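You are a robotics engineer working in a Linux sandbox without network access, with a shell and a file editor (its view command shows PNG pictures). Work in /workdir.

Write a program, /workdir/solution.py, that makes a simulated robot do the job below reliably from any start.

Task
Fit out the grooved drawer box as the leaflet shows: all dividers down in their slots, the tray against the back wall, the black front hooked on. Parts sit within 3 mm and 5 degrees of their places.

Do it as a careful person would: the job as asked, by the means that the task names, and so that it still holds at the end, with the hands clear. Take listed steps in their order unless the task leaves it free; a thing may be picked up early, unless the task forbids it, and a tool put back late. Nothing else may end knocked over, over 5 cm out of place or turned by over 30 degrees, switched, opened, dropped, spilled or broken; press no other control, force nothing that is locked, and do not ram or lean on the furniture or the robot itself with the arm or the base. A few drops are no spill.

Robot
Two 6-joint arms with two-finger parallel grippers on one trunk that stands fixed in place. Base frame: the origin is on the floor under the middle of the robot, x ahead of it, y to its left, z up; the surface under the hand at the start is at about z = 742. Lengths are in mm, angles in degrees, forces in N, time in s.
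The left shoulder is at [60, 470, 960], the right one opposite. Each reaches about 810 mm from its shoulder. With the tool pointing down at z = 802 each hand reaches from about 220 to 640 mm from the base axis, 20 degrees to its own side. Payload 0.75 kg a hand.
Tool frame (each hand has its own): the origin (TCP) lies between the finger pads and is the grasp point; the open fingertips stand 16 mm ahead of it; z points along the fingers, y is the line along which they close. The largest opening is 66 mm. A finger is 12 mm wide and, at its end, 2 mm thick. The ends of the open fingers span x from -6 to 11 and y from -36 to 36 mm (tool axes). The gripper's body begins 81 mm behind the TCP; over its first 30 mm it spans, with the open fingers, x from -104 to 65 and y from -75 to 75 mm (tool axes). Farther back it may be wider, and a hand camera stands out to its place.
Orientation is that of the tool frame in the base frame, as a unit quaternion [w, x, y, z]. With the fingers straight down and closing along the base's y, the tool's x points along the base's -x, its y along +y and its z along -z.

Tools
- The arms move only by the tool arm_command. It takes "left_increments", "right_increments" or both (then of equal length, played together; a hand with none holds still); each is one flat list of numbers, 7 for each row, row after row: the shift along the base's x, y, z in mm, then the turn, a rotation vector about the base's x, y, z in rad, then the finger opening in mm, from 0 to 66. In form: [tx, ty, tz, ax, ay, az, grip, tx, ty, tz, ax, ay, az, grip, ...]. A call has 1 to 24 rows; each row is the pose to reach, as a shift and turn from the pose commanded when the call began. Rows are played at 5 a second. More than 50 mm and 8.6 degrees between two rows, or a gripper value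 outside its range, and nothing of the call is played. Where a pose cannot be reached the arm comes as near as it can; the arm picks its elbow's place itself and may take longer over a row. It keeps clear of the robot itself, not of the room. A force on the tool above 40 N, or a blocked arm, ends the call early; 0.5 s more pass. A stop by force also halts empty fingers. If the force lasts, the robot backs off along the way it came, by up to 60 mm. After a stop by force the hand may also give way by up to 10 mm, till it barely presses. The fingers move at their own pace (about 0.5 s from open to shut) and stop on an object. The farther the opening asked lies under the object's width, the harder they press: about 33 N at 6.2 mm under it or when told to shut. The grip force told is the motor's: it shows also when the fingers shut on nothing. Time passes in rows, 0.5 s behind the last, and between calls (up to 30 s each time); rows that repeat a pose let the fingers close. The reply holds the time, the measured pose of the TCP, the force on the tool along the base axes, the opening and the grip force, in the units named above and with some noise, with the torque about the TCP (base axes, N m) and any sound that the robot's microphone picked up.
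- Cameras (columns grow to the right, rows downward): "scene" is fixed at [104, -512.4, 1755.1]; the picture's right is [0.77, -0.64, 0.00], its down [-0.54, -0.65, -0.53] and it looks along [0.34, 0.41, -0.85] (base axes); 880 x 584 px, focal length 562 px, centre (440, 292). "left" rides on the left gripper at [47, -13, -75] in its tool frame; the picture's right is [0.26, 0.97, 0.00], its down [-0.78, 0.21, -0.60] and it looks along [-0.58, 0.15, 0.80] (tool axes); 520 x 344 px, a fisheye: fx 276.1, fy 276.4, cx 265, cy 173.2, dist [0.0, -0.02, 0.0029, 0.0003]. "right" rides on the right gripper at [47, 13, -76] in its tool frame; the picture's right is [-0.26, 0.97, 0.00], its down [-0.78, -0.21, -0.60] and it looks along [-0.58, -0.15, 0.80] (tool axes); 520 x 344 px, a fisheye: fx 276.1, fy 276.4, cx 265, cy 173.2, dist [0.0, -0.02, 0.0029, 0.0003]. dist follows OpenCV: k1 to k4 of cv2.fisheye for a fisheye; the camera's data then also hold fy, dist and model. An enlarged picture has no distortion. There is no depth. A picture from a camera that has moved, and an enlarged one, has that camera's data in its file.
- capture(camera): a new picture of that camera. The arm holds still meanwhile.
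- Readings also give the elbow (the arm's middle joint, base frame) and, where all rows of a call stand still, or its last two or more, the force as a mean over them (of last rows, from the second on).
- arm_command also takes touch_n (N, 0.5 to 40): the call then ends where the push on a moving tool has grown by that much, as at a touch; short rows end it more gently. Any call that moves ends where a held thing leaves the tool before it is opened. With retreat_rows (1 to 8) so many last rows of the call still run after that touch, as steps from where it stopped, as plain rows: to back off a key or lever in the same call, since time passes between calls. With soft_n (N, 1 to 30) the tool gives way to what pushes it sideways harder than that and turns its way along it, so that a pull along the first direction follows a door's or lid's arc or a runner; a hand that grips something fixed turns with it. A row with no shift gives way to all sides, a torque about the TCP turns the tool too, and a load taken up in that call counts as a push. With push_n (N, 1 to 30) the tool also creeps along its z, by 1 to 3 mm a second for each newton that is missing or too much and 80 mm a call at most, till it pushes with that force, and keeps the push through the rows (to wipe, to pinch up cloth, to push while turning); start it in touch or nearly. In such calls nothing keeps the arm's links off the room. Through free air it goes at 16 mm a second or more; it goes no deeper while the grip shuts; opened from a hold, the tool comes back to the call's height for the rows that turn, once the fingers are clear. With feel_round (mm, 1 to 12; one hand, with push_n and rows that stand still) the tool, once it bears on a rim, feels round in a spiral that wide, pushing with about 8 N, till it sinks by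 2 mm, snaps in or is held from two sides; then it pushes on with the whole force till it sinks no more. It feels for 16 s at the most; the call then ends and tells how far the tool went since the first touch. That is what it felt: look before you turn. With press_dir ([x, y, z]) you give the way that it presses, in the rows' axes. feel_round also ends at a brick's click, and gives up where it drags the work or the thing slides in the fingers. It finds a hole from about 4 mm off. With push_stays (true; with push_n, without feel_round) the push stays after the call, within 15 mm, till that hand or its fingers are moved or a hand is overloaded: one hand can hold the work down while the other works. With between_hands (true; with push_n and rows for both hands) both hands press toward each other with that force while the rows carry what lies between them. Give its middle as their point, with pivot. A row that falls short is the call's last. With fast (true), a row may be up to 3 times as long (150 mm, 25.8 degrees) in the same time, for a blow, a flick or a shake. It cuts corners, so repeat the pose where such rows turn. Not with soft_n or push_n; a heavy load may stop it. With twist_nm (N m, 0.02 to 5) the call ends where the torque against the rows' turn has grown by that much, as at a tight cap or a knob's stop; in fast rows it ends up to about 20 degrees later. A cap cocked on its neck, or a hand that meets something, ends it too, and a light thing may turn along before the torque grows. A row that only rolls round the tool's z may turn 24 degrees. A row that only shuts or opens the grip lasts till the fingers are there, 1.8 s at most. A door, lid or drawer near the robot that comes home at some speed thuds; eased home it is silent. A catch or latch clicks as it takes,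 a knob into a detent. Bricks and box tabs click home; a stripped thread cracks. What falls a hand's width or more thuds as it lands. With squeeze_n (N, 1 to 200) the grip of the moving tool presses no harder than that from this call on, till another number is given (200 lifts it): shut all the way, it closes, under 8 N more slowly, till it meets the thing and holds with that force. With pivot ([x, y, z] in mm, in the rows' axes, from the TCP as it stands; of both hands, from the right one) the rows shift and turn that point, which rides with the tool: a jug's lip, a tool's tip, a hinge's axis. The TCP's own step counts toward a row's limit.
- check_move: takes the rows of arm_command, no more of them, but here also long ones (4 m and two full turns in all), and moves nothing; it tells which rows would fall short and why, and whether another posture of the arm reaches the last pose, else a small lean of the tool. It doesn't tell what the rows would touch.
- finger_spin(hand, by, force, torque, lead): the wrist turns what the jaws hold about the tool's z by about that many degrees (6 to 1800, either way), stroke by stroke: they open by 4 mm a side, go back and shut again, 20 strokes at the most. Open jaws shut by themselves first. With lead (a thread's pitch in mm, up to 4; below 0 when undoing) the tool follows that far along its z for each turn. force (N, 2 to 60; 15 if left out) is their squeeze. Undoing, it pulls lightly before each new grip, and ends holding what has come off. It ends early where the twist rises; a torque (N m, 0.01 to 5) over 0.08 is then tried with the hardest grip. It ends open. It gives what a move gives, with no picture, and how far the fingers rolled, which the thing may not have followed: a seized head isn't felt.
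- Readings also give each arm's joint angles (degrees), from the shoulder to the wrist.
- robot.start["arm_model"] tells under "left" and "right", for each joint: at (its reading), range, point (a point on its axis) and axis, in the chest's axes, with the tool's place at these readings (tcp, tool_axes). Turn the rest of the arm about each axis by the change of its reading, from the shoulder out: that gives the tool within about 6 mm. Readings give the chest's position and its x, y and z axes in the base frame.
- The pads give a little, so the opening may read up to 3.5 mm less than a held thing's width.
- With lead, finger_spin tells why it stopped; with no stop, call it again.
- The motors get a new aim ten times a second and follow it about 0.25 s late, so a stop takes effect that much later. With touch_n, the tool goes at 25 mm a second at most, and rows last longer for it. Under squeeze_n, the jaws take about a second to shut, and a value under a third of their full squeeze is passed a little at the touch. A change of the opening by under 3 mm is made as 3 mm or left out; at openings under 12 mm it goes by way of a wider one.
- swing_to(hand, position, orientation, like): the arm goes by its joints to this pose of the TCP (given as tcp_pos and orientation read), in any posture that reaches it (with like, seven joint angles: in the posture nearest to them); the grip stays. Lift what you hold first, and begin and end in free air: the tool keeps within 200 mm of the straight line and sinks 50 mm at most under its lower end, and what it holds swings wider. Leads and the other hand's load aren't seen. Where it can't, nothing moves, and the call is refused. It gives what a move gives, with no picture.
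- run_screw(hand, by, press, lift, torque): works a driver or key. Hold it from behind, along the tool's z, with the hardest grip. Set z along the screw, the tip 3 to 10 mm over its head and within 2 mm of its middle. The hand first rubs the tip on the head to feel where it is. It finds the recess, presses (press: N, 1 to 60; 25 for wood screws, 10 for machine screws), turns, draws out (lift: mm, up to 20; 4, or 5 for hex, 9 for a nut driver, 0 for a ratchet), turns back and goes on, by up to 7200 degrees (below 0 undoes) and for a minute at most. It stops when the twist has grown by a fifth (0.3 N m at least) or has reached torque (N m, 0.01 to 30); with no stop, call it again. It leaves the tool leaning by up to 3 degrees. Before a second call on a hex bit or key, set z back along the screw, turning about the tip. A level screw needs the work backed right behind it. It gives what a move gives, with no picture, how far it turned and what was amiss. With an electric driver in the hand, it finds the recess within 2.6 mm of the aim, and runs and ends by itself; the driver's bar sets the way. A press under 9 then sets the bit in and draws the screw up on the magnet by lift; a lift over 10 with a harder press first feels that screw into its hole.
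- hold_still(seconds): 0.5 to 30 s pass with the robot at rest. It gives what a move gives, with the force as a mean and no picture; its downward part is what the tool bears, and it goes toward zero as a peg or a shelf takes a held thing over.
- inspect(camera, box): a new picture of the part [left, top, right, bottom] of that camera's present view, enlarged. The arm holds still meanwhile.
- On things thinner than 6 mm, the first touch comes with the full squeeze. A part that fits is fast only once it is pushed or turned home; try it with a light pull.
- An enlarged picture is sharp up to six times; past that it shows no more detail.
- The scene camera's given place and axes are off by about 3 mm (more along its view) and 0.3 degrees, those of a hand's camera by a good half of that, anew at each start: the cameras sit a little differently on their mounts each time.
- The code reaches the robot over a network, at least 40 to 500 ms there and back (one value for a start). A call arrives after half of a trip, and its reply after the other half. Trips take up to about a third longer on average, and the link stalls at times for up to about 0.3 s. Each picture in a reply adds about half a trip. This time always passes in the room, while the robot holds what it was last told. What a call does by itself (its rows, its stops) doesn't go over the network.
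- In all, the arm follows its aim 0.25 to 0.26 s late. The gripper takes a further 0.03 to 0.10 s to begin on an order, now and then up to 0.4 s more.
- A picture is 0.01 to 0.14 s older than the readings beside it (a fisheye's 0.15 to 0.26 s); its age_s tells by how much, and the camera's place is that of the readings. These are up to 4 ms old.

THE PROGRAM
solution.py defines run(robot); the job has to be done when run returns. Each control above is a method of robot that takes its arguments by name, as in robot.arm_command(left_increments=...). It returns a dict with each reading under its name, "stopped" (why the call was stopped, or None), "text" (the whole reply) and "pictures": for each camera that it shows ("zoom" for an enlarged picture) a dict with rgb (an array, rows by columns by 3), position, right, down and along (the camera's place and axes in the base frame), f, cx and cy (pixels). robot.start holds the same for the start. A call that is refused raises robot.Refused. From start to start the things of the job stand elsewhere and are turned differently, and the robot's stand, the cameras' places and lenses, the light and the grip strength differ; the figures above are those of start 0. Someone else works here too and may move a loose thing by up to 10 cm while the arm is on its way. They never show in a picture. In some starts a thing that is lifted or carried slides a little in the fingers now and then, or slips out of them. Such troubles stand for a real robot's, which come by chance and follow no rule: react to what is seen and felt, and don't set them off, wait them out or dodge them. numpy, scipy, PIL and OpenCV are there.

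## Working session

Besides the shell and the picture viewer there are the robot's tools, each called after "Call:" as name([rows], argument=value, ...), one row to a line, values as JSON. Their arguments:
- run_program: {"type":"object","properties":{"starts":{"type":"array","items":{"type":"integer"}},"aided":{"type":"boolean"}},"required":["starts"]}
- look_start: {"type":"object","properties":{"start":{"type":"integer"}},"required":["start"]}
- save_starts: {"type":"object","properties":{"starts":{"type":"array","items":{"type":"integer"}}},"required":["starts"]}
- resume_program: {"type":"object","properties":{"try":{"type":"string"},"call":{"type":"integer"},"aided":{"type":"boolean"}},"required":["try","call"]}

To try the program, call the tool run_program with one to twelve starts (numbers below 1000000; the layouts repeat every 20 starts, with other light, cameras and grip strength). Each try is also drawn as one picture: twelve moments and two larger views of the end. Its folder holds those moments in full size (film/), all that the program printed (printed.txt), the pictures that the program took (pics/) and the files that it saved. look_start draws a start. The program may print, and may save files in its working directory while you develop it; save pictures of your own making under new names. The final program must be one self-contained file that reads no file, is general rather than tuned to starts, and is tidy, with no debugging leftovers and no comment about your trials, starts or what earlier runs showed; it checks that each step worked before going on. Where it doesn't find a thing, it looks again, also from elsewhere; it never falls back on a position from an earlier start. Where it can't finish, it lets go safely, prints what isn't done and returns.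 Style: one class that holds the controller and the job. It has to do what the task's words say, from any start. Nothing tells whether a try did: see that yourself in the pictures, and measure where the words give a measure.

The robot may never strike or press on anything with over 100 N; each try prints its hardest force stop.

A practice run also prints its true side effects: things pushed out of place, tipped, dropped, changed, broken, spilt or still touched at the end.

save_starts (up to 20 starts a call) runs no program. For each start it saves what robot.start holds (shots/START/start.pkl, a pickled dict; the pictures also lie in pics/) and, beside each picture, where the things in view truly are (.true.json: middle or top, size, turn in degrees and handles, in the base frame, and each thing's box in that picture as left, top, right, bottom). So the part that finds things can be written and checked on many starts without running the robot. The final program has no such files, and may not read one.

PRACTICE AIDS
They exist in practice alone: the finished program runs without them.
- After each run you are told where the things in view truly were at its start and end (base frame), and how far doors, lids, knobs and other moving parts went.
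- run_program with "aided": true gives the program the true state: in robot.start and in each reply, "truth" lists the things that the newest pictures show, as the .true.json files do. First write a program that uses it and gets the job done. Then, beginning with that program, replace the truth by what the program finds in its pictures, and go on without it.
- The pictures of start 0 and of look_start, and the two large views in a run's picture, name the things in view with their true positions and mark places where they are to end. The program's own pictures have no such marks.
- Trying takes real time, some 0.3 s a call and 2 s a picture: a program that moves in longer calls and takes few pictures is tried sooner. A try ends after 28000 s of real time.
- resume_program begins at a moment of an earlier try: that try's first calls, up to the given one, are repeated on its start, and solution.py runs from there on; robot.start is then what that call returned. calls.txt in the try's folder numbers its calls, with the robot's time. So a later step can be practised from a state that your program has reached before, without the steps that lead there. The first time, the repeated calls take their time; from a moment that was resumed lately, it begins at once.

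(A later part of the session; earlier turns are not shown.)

```bash
cd /workdir/work; wc -l src/*; cat src/1_geometry.py src/2_things.py
```

```text
  156 src/1_geometry.py
  225 src/2_things.py
  232 src/3_pictures.py
  150 src/4_state.py
  173 src/5_motion.py
  310 src/6_look.py
  156 src/7a_plan.py
  238 src/7b_job.py
   35 src/8_end.py
 1675 total
"""Fits out the grooved drawer box: dividers, tray, tray dividers and the hook-on front.

The parts are found by fitting their edges in enlarged pictures. One Kalman filter holds the
places of all things, the errors of the cameras and the errors of the arms' readings.
Lengths are in mm, angles in rad, poses are 4 x 4 matrices.
"""
from itertools import product
from types import SimpleNamespace as Record

import cv2
import numpy as np
from scipy.linalg import block_diag
from scipy.sparse import coo_matrix
from scipy.sparse.csgraph import dijkstra
from scipy.spatial.transform import Rotation

DEG = np.pi / 180


# ---------------------------------------------------------------- poses and solids

def shift(x=0.0, y=0.0, z=0.0):
    M = np.eye(4)
    M[:3, 3] = x, y, z
    return M


def turn(axis, angle):
    """Turn about the axis 0, 1 or 2; an array of angles gives an array of poses."""
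    M = np.tile(np.eye(4), np.shape(angle) + (1, 1))
    a, b = (axis + 1) % 3, (axis + 2) % 3
    M[..., a, a] = M[..., b, b] = np.cos(angle)
    M[..., b, a] = np.sin(angle)
    M[..., a, b] = -np.sin(angle)
    return M


def pose(rotation, position):
    M = shift(*position)
    M[:3, :3] = rotation
    return M


def inverse(M):
    return pose(M[:3, :3].T, -M[:3, :3].T @ M[:3, 3])


def carry(M, points):
    return points @ np.swapaxes(M[..., :3, :3], -1, -2) + M[..., None, :3, 3]


def motion(twist, about=(0.0, 0.0, 0.0)):
    """The move that shifts a point by twist[:3] and turns about it by twist[3:]."""
    R = Rotation.from_rotvec(twist[3:]).as_matrix()
    return pose(R, about - R @ about + twist[:3])


def difference(A, B):
    """Shift and rotation vector that take pose B to pose A."""
    return np.r_[A[:3, 3] - B[:3, 3], Rotation.from_matrix(A[:3, :3] @ B[:3, :3].T).as_rotvec()]


def between(A, B, share):
    return motion(difference(B, A) * share, A[:3, 3]) @ A


def adjoint(M):
    A = np.zeros((6, 6))
    A[:3, :3] = A[3:, 3:] = M[:3, :3]
    A[:3, 3:] = np.cross(M[:3, 3], M[:3, :3].T).T
    return A


def spread(x, y, z, about_x, about_y, about_z):
    """Covariance of a pose, from deviations in mm and degrees."""
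    return np.diag(np.square([x, y, z, about_x * DEG, about_y * DEG, about_z * DEG]))


def unit(v):
    return v / (np.linalg.norm(v, axis=-1, keepdims=True) + 1e-12)


def cuboids(rows):
    return np.array(rows, float).reshape(-1, 3, 2)


def corners(solids):
    return np.array([c for solid in solids for c in product(*solid)])


def blocks(solids, M, grow=0.0):
    """Cuboids at a pose, each as the 3 x 5 array [rotation into it | offset | half size]."""
    out = np.zeros((len(solids), 3, 5))
    out[:, :, :4] = inverse(M)[:3]
    out[:, :, 3] -= solids.mean(2)
    out[:, :, 4] = np.diff(solids)[..., 0] / 2 + grow
    return out


def within(points, solid):
    flat = points @ solid[:, :, :3].reshape(-1, 3).T
    return flat.reshape(points.shape[:-1] + (len(solid), 3)) + solid[:, :, 3]


def gap(points, solid):
    """Distance from each point to the nearest block, negative inside."""
    d = np.abs(within(points, solid)) - solid[:, :, 4]
    return (np.linalg.norm(np.maximum(d, 0), axis=-1) + np.minimum(d.max(-1), 0)).min(-1)


def hidden(eye, points, solid):
    p = within(points, solid)
    way = within(eye, solid) - p + 1e-9
    a, b = (-solid[:, :, 4] - p) / way, (solid[:, :, 4] - p) / way
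    enter, leave = np.minimum(a, b).max(-1), np.maximum(a, b).min(-1)
    return ((leave > enter) & (leave > 0) & (enter < 1)).any(-1)


def shape(solids, cuts=(), colour=None, creases=(1,), shortest=5.0, bulk=(), tip=None, **more):
    """A body of cuboids less cuts, with sample points along its edges.

    creases tells which edges count, by the quarters of space that are filled around them;
    bulk takes up room but has no straight edges; tip is one of the two points that go in first,
    if these are not the lower corners.
    """
    solids, cuts = cuboids(solids), cuboids(cuts)
    ticks = [np.unique(np.concatenate([solids, cuts])[:, a]) for a in range(3)]
    cells = np.stack(np.meshgrid(*[(t[1:] + t[:-1]) / 2 for t in ticks], indexing="ij"), -1)
    inside = [((cells[..., None, :] > s[:, :, 0]) & (cells[..., None, :] < s[:, :, 1]))
              .all(-1).any(-1) for s in (solids, cuts)]
    filled = np.pad(inside[0] & ~inside[1], 1).astype(int)
    samples = [np.zeros((0, 7))]
    for a, b, c in (0, 1, 2), (1, 0, 2), (2, 0, 1):
        f = filled.transpose(a, b, c)
        crease = np.isin(f[:, 1:, 1:] + f[:, :-1, 1:] + f[:, 1:, :-1] + f[:, :-1, :-1], creases)
        for j, k in zip(*np.nonzero(crease.any(0))):
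            for low, high in ticks[a][np.nonzero(np.diff(crease[:, j, k]))[0]].reshape(-1, 2):
                if high - low < shortest:
                    continue
                count = max(1, round((high - low - 4) / 8))
                pitch = (high - low - 4) / count
                rows = np.zeros((count, 7))
                rows[:, a] = low + 2 + (np.arange(count) + 0.5) * pitch
                rows[:, b], rows[:, c], rows[:, 3 + a] = ticks[b][j], ticks[c][k], pitch / 2
                rows[:, 6] = 1 / max(1, np.sqrt(count))
                samples.append(rows)
    tips = np.multiply(tip or (solids[:, 0].max(), 0, 0), [[-1, 1, 1], [1, 1, 1]])
    return Record(solids=np.concatenate([solids, cuboids(bulk)]), edges=np.concatenate(samples),
                  colour=colour, height=solids[:, 2].max(), tips=tips, **more)


def carry_edges(M, edges):
    """Edge samples are rows of point, half the stretch of edge it stands for, and weight."""
    return np.c_[carry(M, edges[:, :3]), edges[:, 3:6] @ M[:3, :3].T, edges[:, 6]]


# ---------------------------------------------------------------- the things of the job

TABLE, MAT = 740.0, 742.0
TABLE_TOP = cuboids([0, 1500, -1500, 1500, 700, TABLE])
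LANE = 110 / 3
HALF_TURN = turn(2, np.pi)

# Mean and deviation of log brightness, log red/green and log green/blue, against the table's.
COLOURS = {"yellow": ([0.35, 0.06, 0.35], [0.35, 0.07, 0.12]),
           "brown": ([-0.2, 0.08, -0.08], [0.35, 0.06, 0.07]),
           "cream": ([0.8, -0.07, -0.03], [0.3, 0.08, 0.11]),
           "black": ([-0.85, -0.15, -0.32], [0.6, 0.07, 0.09])}


def slot(middle, width=7.0):
    return middle - width / 2, middle + width / 2


def holds(spots, depth, easy, thickness=6.0, side=0.0):
    """Where the fingertips may take a part: along it, below its top and off its middle plane.

    easy is the distance from the middle at which its weight begins to twist it in the fingers.
    """
    return Record(spots=spots, depth=depth, easy=easy, thickness=thickness, side=side)


BOX = shape([[-172, 172, -122, 122, 0, 8], [-172, -160, -122, 122, 0, 85],
             [160, 172, -122, 122, 0, 85], [-172, 172, -122, -110, 0, 85],
             [-172, 172, 110, 122, 0, 85]],
            [[-165, 165, *slot(y), 8, 85] for y in (-LANE, LANE)]
            + [[*slot(x), 0, 115, 8, 85] for x in (-96, 32, 96)]
            + [[*slot(x), -115, 0, 8, 85] for x in (-32, 32, 96)]
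            + [[-172, -160, *slot(y, 22), 81, 85] for y in (-75, 75)],
            "yellow", creases=(1, 3), shortest=7.5, sided=True, holds=holds([], 20, 0, 12))
LONG = shape([[-164, 164, -3, 3, 0, 42]], [[*slot(x), -3, 3, 21, 42] for x in (-96, -32, 32, 96)],
             "brown", shortest=7.5, sided=False, entry=77,
             holds=holds([-76, -64, -52, -12, 0, 12, 52, 64, 76], 19, 70))
CROSS = shape([[-114, 114, -3, 3, 0, 42]], [[*slot(x), -3, 3, 0, 21] for x in (-LANE, LANE)],
              "cream", sided=False, entry=77,
              holds=holds(range(-84, 85, 7), 19, 80))
SHORT = shape([[-73.5, 73.5, -3, 3, 0, 42]], [[*slot(-3.7), -3, 3, 0, 21]],
              "cream", sided=True, entry=77,
              holds=holds(range(-49, 50, 7), 19, 70))
TRAY = shape([[-108.5, 108.5, -55, 55, 0, 4], [-108.5, 108.5, -55, -47, 0, 30],
              [-108.5, 108.5, 47, 55, 0, 30], [-108.5, -101.5, -55, 55, 0, 30],
              [101.5, 108.5, -55, 55, 0, 30]], [[*slot(x), -51, 51, 4, 30] for x in (-35, 35)],
             "brown", creases=(1, 3), shortest=7.5, sided=False, entry=35,
             holds=holds([-16, -8, 0, 8, 16], 20, 30, 8, -51))
SMALL = shape([[-50.5, 50.5, -3, 3, 0, 26]], [], "cream", sided=False, entry=26,
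              holds=holds(range(-21, 22, 7), 14, 40))
FRONT = shape([[-135, 135, -8.3, 8.3, 0, 115]]
              + [[*slot(x, 20.4), *rest] for x in (-75, 75)
                 for rest in ([8.3, 10.3, 82, 101.5], [8.3, 25.5, 79, 82], [22.5, 25.5, 64, 82])],
              [], "black", bulk=[-14, 14, -29, -8, 43, 71], tip=(75, 22.5, 64), sided=True, entry=19,
              holds=holds([-16, -8, 0, 8, 16], 22, 14, 18))
RACK = shape([[-68, -46, -125, 125, 0, 22], [46, 68, -125, 125, 0, 22]], creases=(), sided=False)
STAND = shape([[-34, -20, -42, 42, 0, 15], [20, 34, -42, 42, 0, 15]], creases=(), sided=False)
REST = shape([[-130, 130, -30, 30, 0, 8], [-130, -108, -30, 30, 0, 28],
              [108, 130, -30, 30, 0, 28]], creases=(), sided=False)

HOLDERS = {"divider rack": RACK, "front holder": REST, "small holder": STAND}

# In the leaflet's order: shape, holder, place in the holder, what it goes into, its seat there.
ACROSS = turn(2, np.pi / 2)
PARTS = {name: Record(shape=form, holder=holder, stored=stored, host=host, seat=seat)
         for name, form, holder, stored, host, seat in [
    ("long divider 1", LONG, "divider rack", shift(0, -105, 8), "box", shift(0, -LANE, 8)),
    ("long divider 2", LONG, "divider rack", shift(0, -63, 8), "box", shift(0, LANE, 8)),
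    ("cross divider 1", CROSS, "divider rack", shift(0, -21, 8), "box", shift(96, 0, 8) @ ACROSS),
    ("cross divider 2", CROSS, "divider rack", shift(0, 21, 8), "box", shift(32, 0, 8) @ ACROSS),
    ("short divider 1", SHORT, "divider rack", shift(0, 63, 8), "box",
     shift(-32, -40.4, 8) @ ACROSS.T),
    ("short divider 2", SHORT, "divider rack", shift(0, 105, 8), "box",
     shift(-96, 40.4, 8) @ ACROSS),
    ("tray", TRAY, None, None, "box", shift(105, 0, 50) @ ACROSS.T),
    ("tray divider 1", SMALL, "small holder", shift(0, 22, 8), "tray", shift(-35, 0, 4) @ ACROSS),
    ("tray divider 2", SMALL, "small holder", shift(0, -22, 8), "tray", shift(35, 0, 4) @ ACROSS),
    ("front", FRONT, "front holder", shift(0, 0, 8), "box", shift(-181.6, 0, 2) @ ACROSS.T)]}


# ---------------------------------------------------------------- the arms

HANDS = "left", "right"
SHOULDER = {"left": np.array([60.0, 470, 960]), "right": np.array([60.0, -470, 960])}
ELBOW, FOREARM, WRIST = np.array([59.55, 0, 300]), 300.0, 199.8
FINGERTIP = shift(z=16)
DOWN = turn(1, np.pi)
REACH = 596.0
LOWEST = np.array([-165, -95, 5, -120, 12, -168]) * DEG
HIGHEST = np.array([165, 68, 170, 120, 123, 168]) * DEG
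# How far each joint hangs off its command, and how far friction lets it trail to either side.
SAG = np.array([0, 1.1, 0.45, 0, 0, 0]) * DEG
FRICTION = np.array([0.17, 0.75, 0.35, 0.25, 0.25, 0.25]) * DEG
LEAST_STEP = np.array([0.06, 0.08, 0.07, 0.12, 0.1, 0.12]) * DEG

MOUNTING = cuboids([[-250, 180, -600, 600, 790, 835], [-20, 160, 370, 570, 835, 990],
                    [-20, 160, -570, -370, 835, 990]])
UPPER_ARM = cuboids([[-25, 25, -45, 45, -20, 70], [-18, 18, -18, 18, 70, 250],
                     [-25, 90, -50, 50, 240, 330]])
LOWER_ARM = cuboids([[-25, 25, -50, 50, -25, 70], [-18, 18, -18, 18, 70, 150],
                     [-28, 28, -42, 42, 150, 322]])
GRIPPER = cuboids([[-34, 34, -36, 36, -210, -133], [-44, 16, -25, 25, -135, -99],
                   [-118, -40, -24, 24, -138, -92], [-24, 24, -76, 76, -103, -72]])
LENS = cuboids([20, 62, -26, 26, -94, -68])


def links(hand, q):
    """The poses behind each of the six joints."""
    steps = (shift(*SHOULDER[hand]) @ turn(2, q[0]), turn(1, q[1]), shift(*ELBOW) @ turn(1, q[2]),
             shift(z=FOREARM) @ turn(2, q[3]), turn(1, q[4]), turn(2, q[5]))
    out = [steps[0]]
    for step in steps[1:]:
        out.append(out[-1] @ step)
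    return out


def forward(hand, q):
    return links(hand, q)[-1] @ shift(z=WRIST)


def wrist_of(M):
    return M[..., :3, 3] - WRIST * M[..., :3, 2]


def joints(hand, M):
    """Joint angles for tool poses; out of reach, the arm is stretched toward them."""
    w = wrist_of(M) - SHOULDER[hand]
    upper = np.linalg.norm(ELBOW)
    d = np.clip(np.linalg.norm(w, axis=-1), 20, upper + FOREARM - 1)
    kink = np.arctan2(ELBOW[0], ELBOW[2])
    waist = np.arctan2(w[..., 1], w[..., 0])
    lean = (np.arctan2(np.hypot(w[..., 0], w[..., 1]), w[..., 2]) - kink
            - np.arccos((upper ** 2 + d ** 2 - FOREARM ** 2) / (2 * upper * d)))
    bend = kink + np.arccos((d ** 2 - upper ** 2 - FOREARM ** 2) / (2 * upper * FOREARM))
    W = turn(1, -lean - bend) @ turn(2, -waist) @ M
    return np.stack([waist, lean, bend, np.arctan2(W[..., 1, 2], W[..., 0, 2]),
                     np.arccos(np.clip(W[..., 2, 2], -1, 1)),
                     np.arctan2(W[..., 2, 1], -W[..., 2, 0])], -1)


def stretch_cost(distance):
    """Grows as the wrist comes near the end of its reach."""
    return np.where(distance < REACH, (np.maximum(distance - 555, 0) / 25) ** 2, np.inf)


def crowding(room):
    """Grows as a gap gets narrow."""
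    return np.where(room > 2.5, (np.maximum(8 - room, 0) / 5) ** 2, np.inf)


def finger_size(back):
    """Half width, inner face and outer face of a finger, so far behind its tip."""
    return min(6 + 0.33 * back, 29), 0.09 * back, min(2 + 0.38 * back, 28)


def finger_solids(opening):
    rows = []
    for near, far in (0, 14), (14, 28), (28, 46), (46, 88):
        half, _, outer = finger_size(far)
        rows += [[-half, half, *sorted(side * (opening / 2 + np.array([0.09 * near, outer]))),
                  16 - far, 16 - near] for side in (1, -1)]
    return cuboids(rows)


def hand_points(opening):
    points = []
    for back in 0, 6, 12, 18, 25, 32, 40, 52, 66:
        half, inner, outer = finger_size(back)
        points += [[x, side * (opening / 2 + y), 16 - back]
                   for x, y, side in product((-half, half), (inner, outer), (1, -1))]
    return np.concatenate([points, corners(GRIPPER), corners(LENS)])


def other_hand(hand):
    return HANDS[hand == "left"]


def raised(hand, tool, lift, reach):
    """The tool pose lifted, and drawn toward the shoulder till the wrist is within that reach."""
    w = wrist_of(tool) + [0, 0, lift] - SHOULDER[hand]
    out = np.hypot(w[0], w[1])
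    share = min(1.0, np.sqrt(max(reach ** 2 - w[2] ** 2, 250 ** 2)) / out) if lift else 1.0
    return shift(*w[:2] * (share - 1), lift) @ tool


def workable(hand, tools):
    """Cost of tool poses for an arm; infinite beyond its reach or its joints' range."""
    q = joints(hand, tools)
    cost = stretch_cost(np.linalg.norm(wrist_of(tools) - SHOULDER[hand], axis=-1))
    return np.where(((q > LOWEST) & (q < HIGHEST)).all(-1), cost, np.inf)


def grips(spots, side, height, tilts):
    """Tool poses that pinch an upright wall from above, leaning along it; with spot and lean."""
    rows = np.array(list(product(spots, np.multiply(tilts, DEG), (0, np.pi))))
    tools = turn(1, rows[:, 1]) @ DOWN @ turn(2, rows[:, 2]) @ inverse(FINGERTIP)
    tools[:, :3, 3] += rows[:, :1] * [1, 0, 0] + [0, side, height]
    return tools, rows[:, 0], rows[:, 1]


def end_regions(form):
    """The corners of the spaces round a part's ends that are looked at closely; one if it is short."""
    (_, end), across, (_, top) = np.c_[corners(form.solids).min(0), corners(form.solids).max(0)]
    spans = [(-end - 20, 80 - end), (end - 80, end + 20)] if end > 80 else [(-end - 20, end + 20)]
    return [corners([[span, across + [-15, 15], (-20, top)]]) for span in spans]


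def seat_in_box(name):
    plan = PARTS[name]
    return plan.seat if plan.host == "box" else PARTS[plan.host].seat @ plan.seat


def fitted_before(name):
    """The box and the parts that go in before this one, as blocks in the box's frame."""
    earlier = list(PARTS)[:list(PARTS).index(name)]
    return np.concatenate([blocks(BOX.solids, np.eye(4))]
                          + [blocks(PARTS[part].shape.solids, seat_in_box(part)) for part in earlier])


def ring(x_range, y_range):
    """Points all round a level rectangle."""
    points = np.array(list(product(*(np.linspace(*r, int(np.ptp(r) / 12) + 2) for r in (x_range, y_range)), [0])))
    return points[np.isin(points[:, 0], x_range) | np.isin(points[:, 1], y_range)]
```

```bash
cd /workdir/work; cat src/3_pictures.py src/4_state.py
```

```text
# ---------------------------------------------------------------- pictures

def camera_pose(picture):
    axes = np.array([picture["right"], picture["down"], picture["along"]]).T
    return pose(Rotation.from_matrix(axes).as_matrix(), picture["position"])


def lens_pixels(lens, local):
    """Pixels in a camera's own, unenlarged picture of points in its frame."""
    side = np.hypot(local[:, 0], local[:, 1]) + 1e-9
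    angle = np.arctan2(side, local[:, 2])
    if lens.get("dist") is None:
        radius = np.tan(np.minimum(angle, 1.4))
    else:
        radius = angle * np.polyval([*lens["dist"][::-1], 1], np.minimum(angle, 1.3) ** 2)
    return local[:, :2] * (lens["f"] * radius / side)[:, None] + [lens["cx"], lens["cy"]]


def in_frame(lens, local):
    u = lens_pixels(lens, local)
    return ((u > 2) & (u < np.array(lens["rgb"].shape[1::-1]) - 2)).all(-1)


def make_view(camera, picture, M):
    rgb = picture["rgb"]
    image = cv2.GaussianBlur(np.log(rgb.astype(np.float32) + 25), (0, 0), 0.9)
    angle, strength = gradients(image, 0.8)
    grain = np.median(strength)
    low = max(0.01, 2.2 * grain) * 1e4
    ridge = cv2.Canny((strength * np.cos(angle) * 1e4).astype(np.int16),
                      (strength * np.sin(angle) * 1e4).astype(np.int16),
                      low, 1.8 * low, L2gradient=True) > 0
    distance = [cv2.distanceTransform(
        np.uint8(~ridge | (np.abs(np.sin(angle - k * np.pi / 12)) > 0.26)), cv2.DIST_L2, 3)
        for k in range(12)]
    return Record(camera=camera, pose=M, rgb=rgb, image=image, distance=np.stack(distance),
                  faint=max(0.012, 2 * grain), f=picture["f"], size=np.array(rgb.shape[1::-1]),
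                  centre=np.array([picture["cx"], picture["cy"]]) - 0.5)


def gradients(image, blur):
    gx, gy = (cv2.Sobel(image, cv2.CV_32F, *order) / 8 for order in ((1, 0), (0, 1)))
    xx, yy, xy = (cv2.GaussianBlur(a.sum(-1), (0, 0), blur) for a in (gx * gx, gy * gy, gx * gy))
    return np.arctan2(2 * xy, xx - yy) / 2, np.sqrt(np.hypot(xx - yy, 2 * xy))


def pixels(view, points):
    local = (points - view.pose[:3, 3]) @ view.pose[:3, :3]
    return local[..., :2] / np.maximum(local[..., 2:], 1) * view.f + view.centre


def in_picture(view, u, border=0):
    return ((u >= border) & (u <= view.size - 1 - border)).all(-1)


def edge_slopes(eye, edges, about):
    """How far a twist about a point moves each edge sample across its line of sight."""
    normal = unit(np.cross(edges[:, 3:6], edges[:, :3] - eye))
    return np.c_[normal, np.cross(edges[:, :3] - about, normal)]


def edge_pixels(view, edges):
    """Pixel, half stretch, normal and pixels per mm of each edge sample."""
    points, stretch = edges[:, :3], edges[:, 3:6]
    u = pixels(view, points)
    along = pixels(view, points + stretch) - u
    normal = unit(along[:, ::-1] * [-1, 1])
    across = pixels(view, points + edge_slopes(view.pose[:3, 3], edges, 0)[:, :3]) - u
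    scale = (across * normal).sum(1)
    return u, along, normal * np.sign(scale)[:, None], np.abs(scale) + 1e-6


def edge_offsets(view, edges, slack):
    """For each sample the offset in mm of the best edge near it, its worth, and the tolerance."""
    u, along, normal, scale = edge_pixels(view, edges)
    tolerance = np.maximum(1.0, 0.4 * scale)
    reach = int(2.5 * slack * np.median(tolerance)) + 3
    steps = np.arange(-reach, reach + 1)
    grid = (u[:, None, None] + steps[:, None, None] * normal[:, None, None]
            + np.linspace(-0.85, 0.85, 7)[:, None] * along[:, None, None]).astype(np.float32)
    profile = cv2.remap(view.image, grid.reshape(len(u), -1, 2), None, cv2.INTER_LINEAR,
                        borderMode=cv2.BORDER_REPLICATE).reshape(len(u), -1, 7, 3).mean(2)
    slope = np.linalg.norm(profile[:, 2:] - profile[:, :-2], axis=-1) / 2
    a, b, c = slope[:, :-2], slope[:, 1:-1], slope[:, 2:]
    peak = (b > a) & (b >= c)
    offset = steps[2:-2] + peak * 0.5 * (a - c) / np.minimum(a - 2 * b + c, -1e-9)
    worth = (peak * b ** 2 / (b ** 2 + view.faint ** 2)
             / (1 + (offset / (slack * tolerance[:, None])) ** 2) ** 2)
    best = np.arange(len(u)), worth.argmax(1)
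    return offset[best] / scale, worth[best], tolerance / scale


def rough_fit(sights, about, prior, rng):
    """Random search, coarse to fine, for the twist that lays the samples on the pictures' edges.

    Each sight is a view with the edge samples that it should show.
    """
    root = 1.2 * np.linalg.cholesky(prior + 1e-12 * np.eye(6))
    probes, slopes = [], []
    for view, edges in sights:
        some = edges[rng.permutation(len(edges))[:220 // len(sights)]]
        _, _, normal, scale = edge_pixels(view, some)
        finest = max(1.2, 0.4 * np.median(scale))
        slopes.append(edge_slopes(view.pose[:3, 3], some, about) @ root * scale[:, None] / finest)
        probes.append(Record(view=view, arms=np.float32(some[:, :3] - about), finest=finest,
                             way=np.rint(np.arctan2(*normal.T[::-1]) / (np.pi / 12)).astype(int) % 12,
                             share=some[:, 6] * len(edges) / len(some)))
    slopes, share = np.concatenate(slopes), np.concatenate([probe.share for probe in probes])
    power, axes = np.linalg.eigh(slopes.T @ slopes / len(slopes))
    swing = np.sqrt(np.maximum(power, 1e-9))
    if swing[-1] < 0.7:
        return np.zeros(6)

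    def distances(z):
        twist = z @ root.T
        turns, out = Rotation.from_rotvec(twist[:, 3:]).as_matrix(), []
        for probe in probes:
            view, to_camera = probe.view, inverse(probe.view.pose)
            local = (probe.arms @ np.float32(to_camera[:3, :3] @ turns).swapaxes(1, 2)
                     + np.float32(carry(to_camera, about + twist[:, :3]))[:, None])
            u = np.rint(local[..., :2] / np.maximum(local[..., 2:], 1) * view.f + view.centre)
            x, y = np.clip(u, 0, view.size - 1).astype(int).transpose(2, 0, 1)
            out.append(np.where(in_picture(view, u), view.distance[probe.way, y, x], 99) / probe.finest)
        return np.concatenate(out, 1)

    def ranking(tolerance):
        return np.argsort(0.004 * (z * z).sum(1) - 1 / (1 + (d / tolerance) ** 2) @ share / share.sum())

    coarsest = max(1.5, 0.25 * np.cbrt(np.maximum(swing[-3:], 0.8).prod()))
    large = coarsest > 2
    z = rng.normal(size=(3000 if large else 600, 6))
    z[0] = 0
    d = distances(z)
    for k, tolerance in enumerate(np.geomspace(coarsest, 1, 14 if large else 7)):
        keep = ranking(tolerance)[:max(8, int(60 * 0.82 ** k))]
        z, d = z[keep], d[keep]
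        steps = rng.normal(size=(250, 6)) * rng.uniform(0.2, 1, (250, 1))
        fresh = z[rng.integers(len(z), size=250)] + steps * np.minimum(0.5, tolerance / swing) @ axes.T
        z, d = np.concatenate([z, fresh]), np.concatenate([d, distances(fresh)])
    return root @ z[ranking(1)[0]]


def fine_fit(sights, about, prior, twist):
    """Refines a twist; gives it with the information that each view holds and a score."""
    pull = np.linalg.inv(prior + 1e-12 * np.eye(6))
    for slack in 2.0, 1.4, 1.0, 1.0, 1.0:
        information, push, worths = [], -pull @ twist, []
        for view, edges in sights:
            moved = carry_edges(motion(twist, about), edges)
            offset, worth, tolerance = edge_offsets(view, moved, slack)
            slopes = edge_slopes(view.pose[:3, 3], moved, about + twist[:3])
            weighted = slopes.T * worth * edges[:, 6] / (0.7 * tolerance) ** 2
            information.append(weighted @ slopes)
            push += weighted @ offset
            worths.append(np.c_[worth, edges[:, 6]])
        step = np.linalg.solve(sum(information) + pull, push)
        turned = Rotation.from_rotvec(step[3:]) * Rotation.from_rotvec(twist[3:])
        twist = np.r_[twist[:3] + step[:3], turned.as_rotvec()]
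    worth, weight = np.concatenate(worths).T
    return Record(twist=twist, views=[view for view, _ in sights], information=information,
                  count=len(worth), score=np.average(worth, weights=weight))


def plan_view(view, height, low, high, pitch):
    """The picture as seen from straight above, on the level plane at that height."""
    x, y = np.meshgrid(np.arange(low[0], high[0], pitch), np.arange(low[1], high[1], pitch))
    points = np.stack([x, y, np.full_like(x, height)], -1)
    u = pixels(view, points).astype(np.float32)
    blur = 0.4 * pitch * view.f / np.linalg.norm(points.mean((0, 1)) - view.pose[:3, 3])
    rgb = cv2.GaussianBlur(view.rgb.astype(np.float32), (0, 0), blur)
    return points, cv2.remap(rgb, u, None, cv2.INTER_LINEAR, borderMode=cv2.BORDER_REPLICATE)


def tones(rgb):
    r, g, b = np.moveaxis(np.log(rgb + 8), -1, 0)
    return np.stack([g, r - g, g - b], -1)


def largest(mask):
    """The largest connected patch of a mask, without its fringe."""
    count, labels, stats, _ = cv2.connectedComponentsWithStats(cv2.erode(np.uint8(mask), np.ones((2, 2))))
    return labels == (1 + stats[1:, cv2.CC_STAT_AREA].argmax() if count > 1 else -1)


def sightings(view, pieces, base, low, high, shown):
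    """The likeliest level places of a set of (shape, pose), by the edges and colour of its top.

    shown tells for a grid of points which of them the picture shows.
    """
    pitch = 2.5
    outline = np.concatenate([carry(M, corners(form.solids)) for form, M in pieces])
    top, radius = outline[:, 2].max(), int(np.hypot(*outline[:, :2].T).max() / pitch) + 3
    points, rgb = plan_view(view, base + top, np.subtract(low, radius * pitch),
                            np.add(high, radius * pitch), pitch)
    angle, strength = gradients(np.log(rgb + 25), 1.0)
    strength = strength / (strength + 0.04)
    colours = sorted({form.colour for form, _ in pieces})
    tone = tones(rgb) - view.table
    layers = [strength * np.cos(2 * angle), strength * np.sin(2 * angle)]
    for mean, deviation in (COLOURS[colour] for colour in colours):
        layers.append(np.exp(-0.5 * (((tone - mean) / deviation) ** 2).sum(-1)))
    layers = np.float32(np.dstack(layers) * shown(view, points)[..., None])
    scores, yaws = [], np.arange(0, 360, 3) * DEG
    for yaw in yaws:
        pattern = np.zeros((len(colours) + 2, 2 * radius + 1, 2 * radius + 1), np.float32)
        count = 0
        for form, M in pieces:
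            edges = carry_edges(turn(2, yaw) @ M, form.edges)
            edges = edges[edges[:, 2] > top - 2]
            x, y = np.rint(edges[:, :2].T / pitch + radius).astype(int)
            twice = 2 * np.arctan2(edges[:, 3], -edges[:, 4])
            np.add.at(pattern, (0, y, x), np.cos(twice))
            np.add.at(pattern, (1, y, x), np.sin(twice))
            count += len(edges)
            for solid in form.solids:
                face = carry(turn(2, yaw) @ M, corners([solid]))
                if face[:, 2].max() > top - 0.5:
                    hull = cv2.convexHull(np.int32(np.rint(face[:, :2] / pitch + radius)))
                    cv2.fillConvexPoly(pattern[2 + colours.index(form.colour)], hull, 1)
        pattern[:2] *= 1.5 / count
        pattern[2:] /= pattern[2:].sum()
        scores.append(cv2.matchTemplate(layers, np.dstack(pattern), cv2.TM_CCORR))
    best, way = np.max(scores, 0), np.argmax(scores, 0)
    found = []
    for _ in range(4):
        row, column = np.unravel_index(best.argmax(), best.shape)
        place = shift(*points[row + radius, column + radius, :2], base)
        found.append((best[row, column], place @ turn(2, yaws[way[row, column]])))
        cv2.circle(best, (int(column), int(row)), 8, -1, -1)
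    return found


# ---------------------------------------------------------------- the controller and the job

ARM_SLACK = spread(0.9, 0.9, 0.9, 0.25, 0.25, 0.25)
STANDING = spread(8, 8, 0.4, 0.15, 0.15, 3)
NUDGED = spread(1.5, 1.5, 0.1, 0.03, 0.03, 0.4)
MOVED = spread(45, 45, 0, 0, 0, 12)
PLAY = spread(1.5, 0.6, 0.2, 0.7, 0.1, 0.3)
CARRIED = spread(0.1, 0.05, 0.1, 0.05, 0.1, 0.05)
TOUCHED = spread(0.3, 0.15, 1.0, 0.4, 2.5, 0.2)
SLID = spread(7, 0.5, 7, 1.5, 12, 0.5)
GRIPPED = spread(2.5, 1.5, 2.5, 2.5, 2.5, 1)
STRADDLE, LET_GO = 27, 14
WORTH_A_MOVE = 1.5
POOR_FIT, SURE_FIT = 0.35, 0.55


class DrawerFitter:
    """Looks, plans and moves. A RuntimeError from any step means that the job cannot go on."""

    def __init__(self, robot):
        self.robot = robot
        self.rng = np.random.default_rng(0)
        self.frames, self.cov = {}, np.zeros((0, 0))
        self.arms, self.lenses = {}, {}
        self.done = []
        self.mat_edge = None
        self.fixtures = blocks(np.concatenate([TABLE_TOP, MOUNTING]), np.eye(4))
        pictures = robot.start["pictures"]
        self.lenses["scene"] = pictures["scene"]
        self.add("scene", None, camera_pose(pictures["scene"]), spread(4, 4, 7, 0.35, 0.35, 0.35))
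        for hand in HANDS:
            tool = self.read_tool(robot.start, hand)
            mount = inverse(tool) @ camera_pose(pictures[hand])
            self.arms[hand] = Record(q=joints(hand, tool), command=tool, adrift=True, onward=None,
                                     posture=robot.start[hand + "_joint angles"], grip=66.0,
                                     opening=66.0, sag=SAG.copy(), friction=FRICTION.copy())
            self.lenses[hand + " camera"] = pictures[hand]
            self.add(hand + " base", None, np.eye(4), spread(2, 2, 2, 0.08, 0.08, 0.1))
            self.add(hand + " joints", hand + " base", np.zeros(6),
                     np.diag(np.square([0.8, 0.8, 1.0, 2.5, 2.5, 2.5]) * DEG ** 2))
            self.add(hand, hand + " joints", np.eye(4), ARM_SLACK)
            self.add(hand + " camera", hand, mount, spread(2, 2, 2, 0.25, 0.25, 0.25))

    # ------------------------------------------------------------ what is known

    def add(self, name, parent, local, doubt, form=None):
        """Enters a frame with its pose in its parent's, or forgets what was known of it."""
        if name not in self.frames:
            self.frames[name] = Record(at=slice(len(self.cov), len(self.cov) + 6), shape=form, side=0.0)
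            self.cov = block_diag(self.cov, doubt)
        frame = self.frames[name]
        frame.parent, frame.local = parent, local
        self.cov[frame.at] = self.cov[:, frame.at] = 0
        self.cov[frame.at, frame.at] = doubt

    def locate(self, name):
        """The pose of a frame, and the twist that each unknown gives it."""
        if name is None:
            return np.eye(4), np.zeros((6, len(self.cov)))
        frame = self.frames[name]
        M, J = self.locate(frame.parent)
        if frame.local.ndim == 2:
            M = M @ frame.local
            J[:, frame.at] = adjoint(M)
            return M, J
        hand = name.split()[0]
        chain = [M @ link for link in links(hand, self.arms[hand].q + frame.local)]
        J[:, frame.at] = np.transpose([adjoint(link)[:, 3 + axis]
                                       for link, axis in zip(chain, (2, 1, 1, 2, 1, 2))])
        return chain[-1] @ shift(z=WRIST), J

    def where(self, name):
        return self.locate(name)[0]

    def correct(self, change):
        for frame in self.frames.values():
            step = change[frame.at]
            frame.local = frame.local @ motion(step) if frame.local.ndim == 2 else frame.local + step

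    def transform(self, name, rows):
        """Replaces a frame's unknowns by these combinations of all unknowns."""
        A = np.eye(len(self.cov))
        A[self.frames[name].at] = rows
        self.cov = A @ self.cov @ A.T

    def attach(self, name, parent, turned=np.eye(4)):
        """From now on the thing goes with another parent; its axes may be turned as well."""
        (M, J), (P, K) = self.locate(name), self.locate(parent)
        M = M @ turned
        self.transform(name, adjoint(inverse(M)) @ (J - K))
        self.frames[name].parent, self.frames[name].local = parent, inverse(P) @ M

    def turn_round(self, name):
        self.attach(name, self.frames[name].parent, HALF_TURN)
        self.frames[name].side *= -1

    def about_grip(self, name, doubt):
        """A held thing turns about the fingertips, any other about its own foot."""
        frame = self.frames[name]
        if frame.parent not in HANDS:
            return doubt
        A = adjoint(shift(*(inverse(frame.local) @ FINGERTIP)[:3, 3]))
        return A @ doubt @ A.T

    def loosen(self, name, doubt):
        at = self.frames[name].at
        self.cov[at, at] += self.about_grip(name, doubt)

    def things(self, without=()):
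        return [name for name, frame in self.frames.items() if frame.shape and name not in without]

    def held(self, hand):
        return next((name for name in self.things() if self.frames[name].parent == hand), None)

    def members(self, name):
        """A holder is seen by the parts that stand in it."""
        if name in HOLDERS:
            return [part for part in self.things() if self.frames[part].parent == name]
        return [name]

    def solids(self, names, grow=0.0):
        return np.concatenate([np.zeros((0, 3, 5))] + [
            blocks(self.frames[name].shape.solids, self.where(name), grow) for name in names])

    def arm_solids(self, hand, tool=None, grow=0.0, lens=True):
        tool = self.where(hand) if tool is None else tool
        chain = links(hand, joints(hand, tool))
        fingers = finger_solids(self.arms[hand].opening)
        return np.concatenate([blocks(UPPER_ARM, chain[1], grow), blocks(LOWER_ARM, chain[2], grow),
                               blocks(GRIPPER, tool, grow), blocks(LENS[:int(lens)], tool, grow),
                               blocks(fingers, tool, grow / 2)])

    def obstacles(self, hand, without=()):
        other = other_hand(hand)
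        return np.concatenate([self.fixtures, self.arm_solids(other, grow=15),
                               self.solids(self.things([self.held(hand), *without]))])

    def clearance(self, hand, tools, solid, opening=None):
        """For each tool pose, the least gap from the arm and its load to these blocks."""
        points = hand_points(self.arms[hand].opening if opening is None else opening)
        load = self.held(hand)
        if load:
            frame = self.frames[load]
            points = np.concatenate([points, carry(frame.local, frame.shape.edges[::3, :3])])
        q = joints(hand, tools)
        forearm = (shift(*SHOULDER[hand]) @ turn(2, q[:, 0]) @ turn(1, q[:, 1]) @ shift(*ELBOW)
                   @ turn(1, q[:, 2]))
        points = np.concatenate([carry(tools, points), carry(forearm, corners(LOWER_ARM))], 1)
        return np.array([gap(row, solid).min() for row in points])
```

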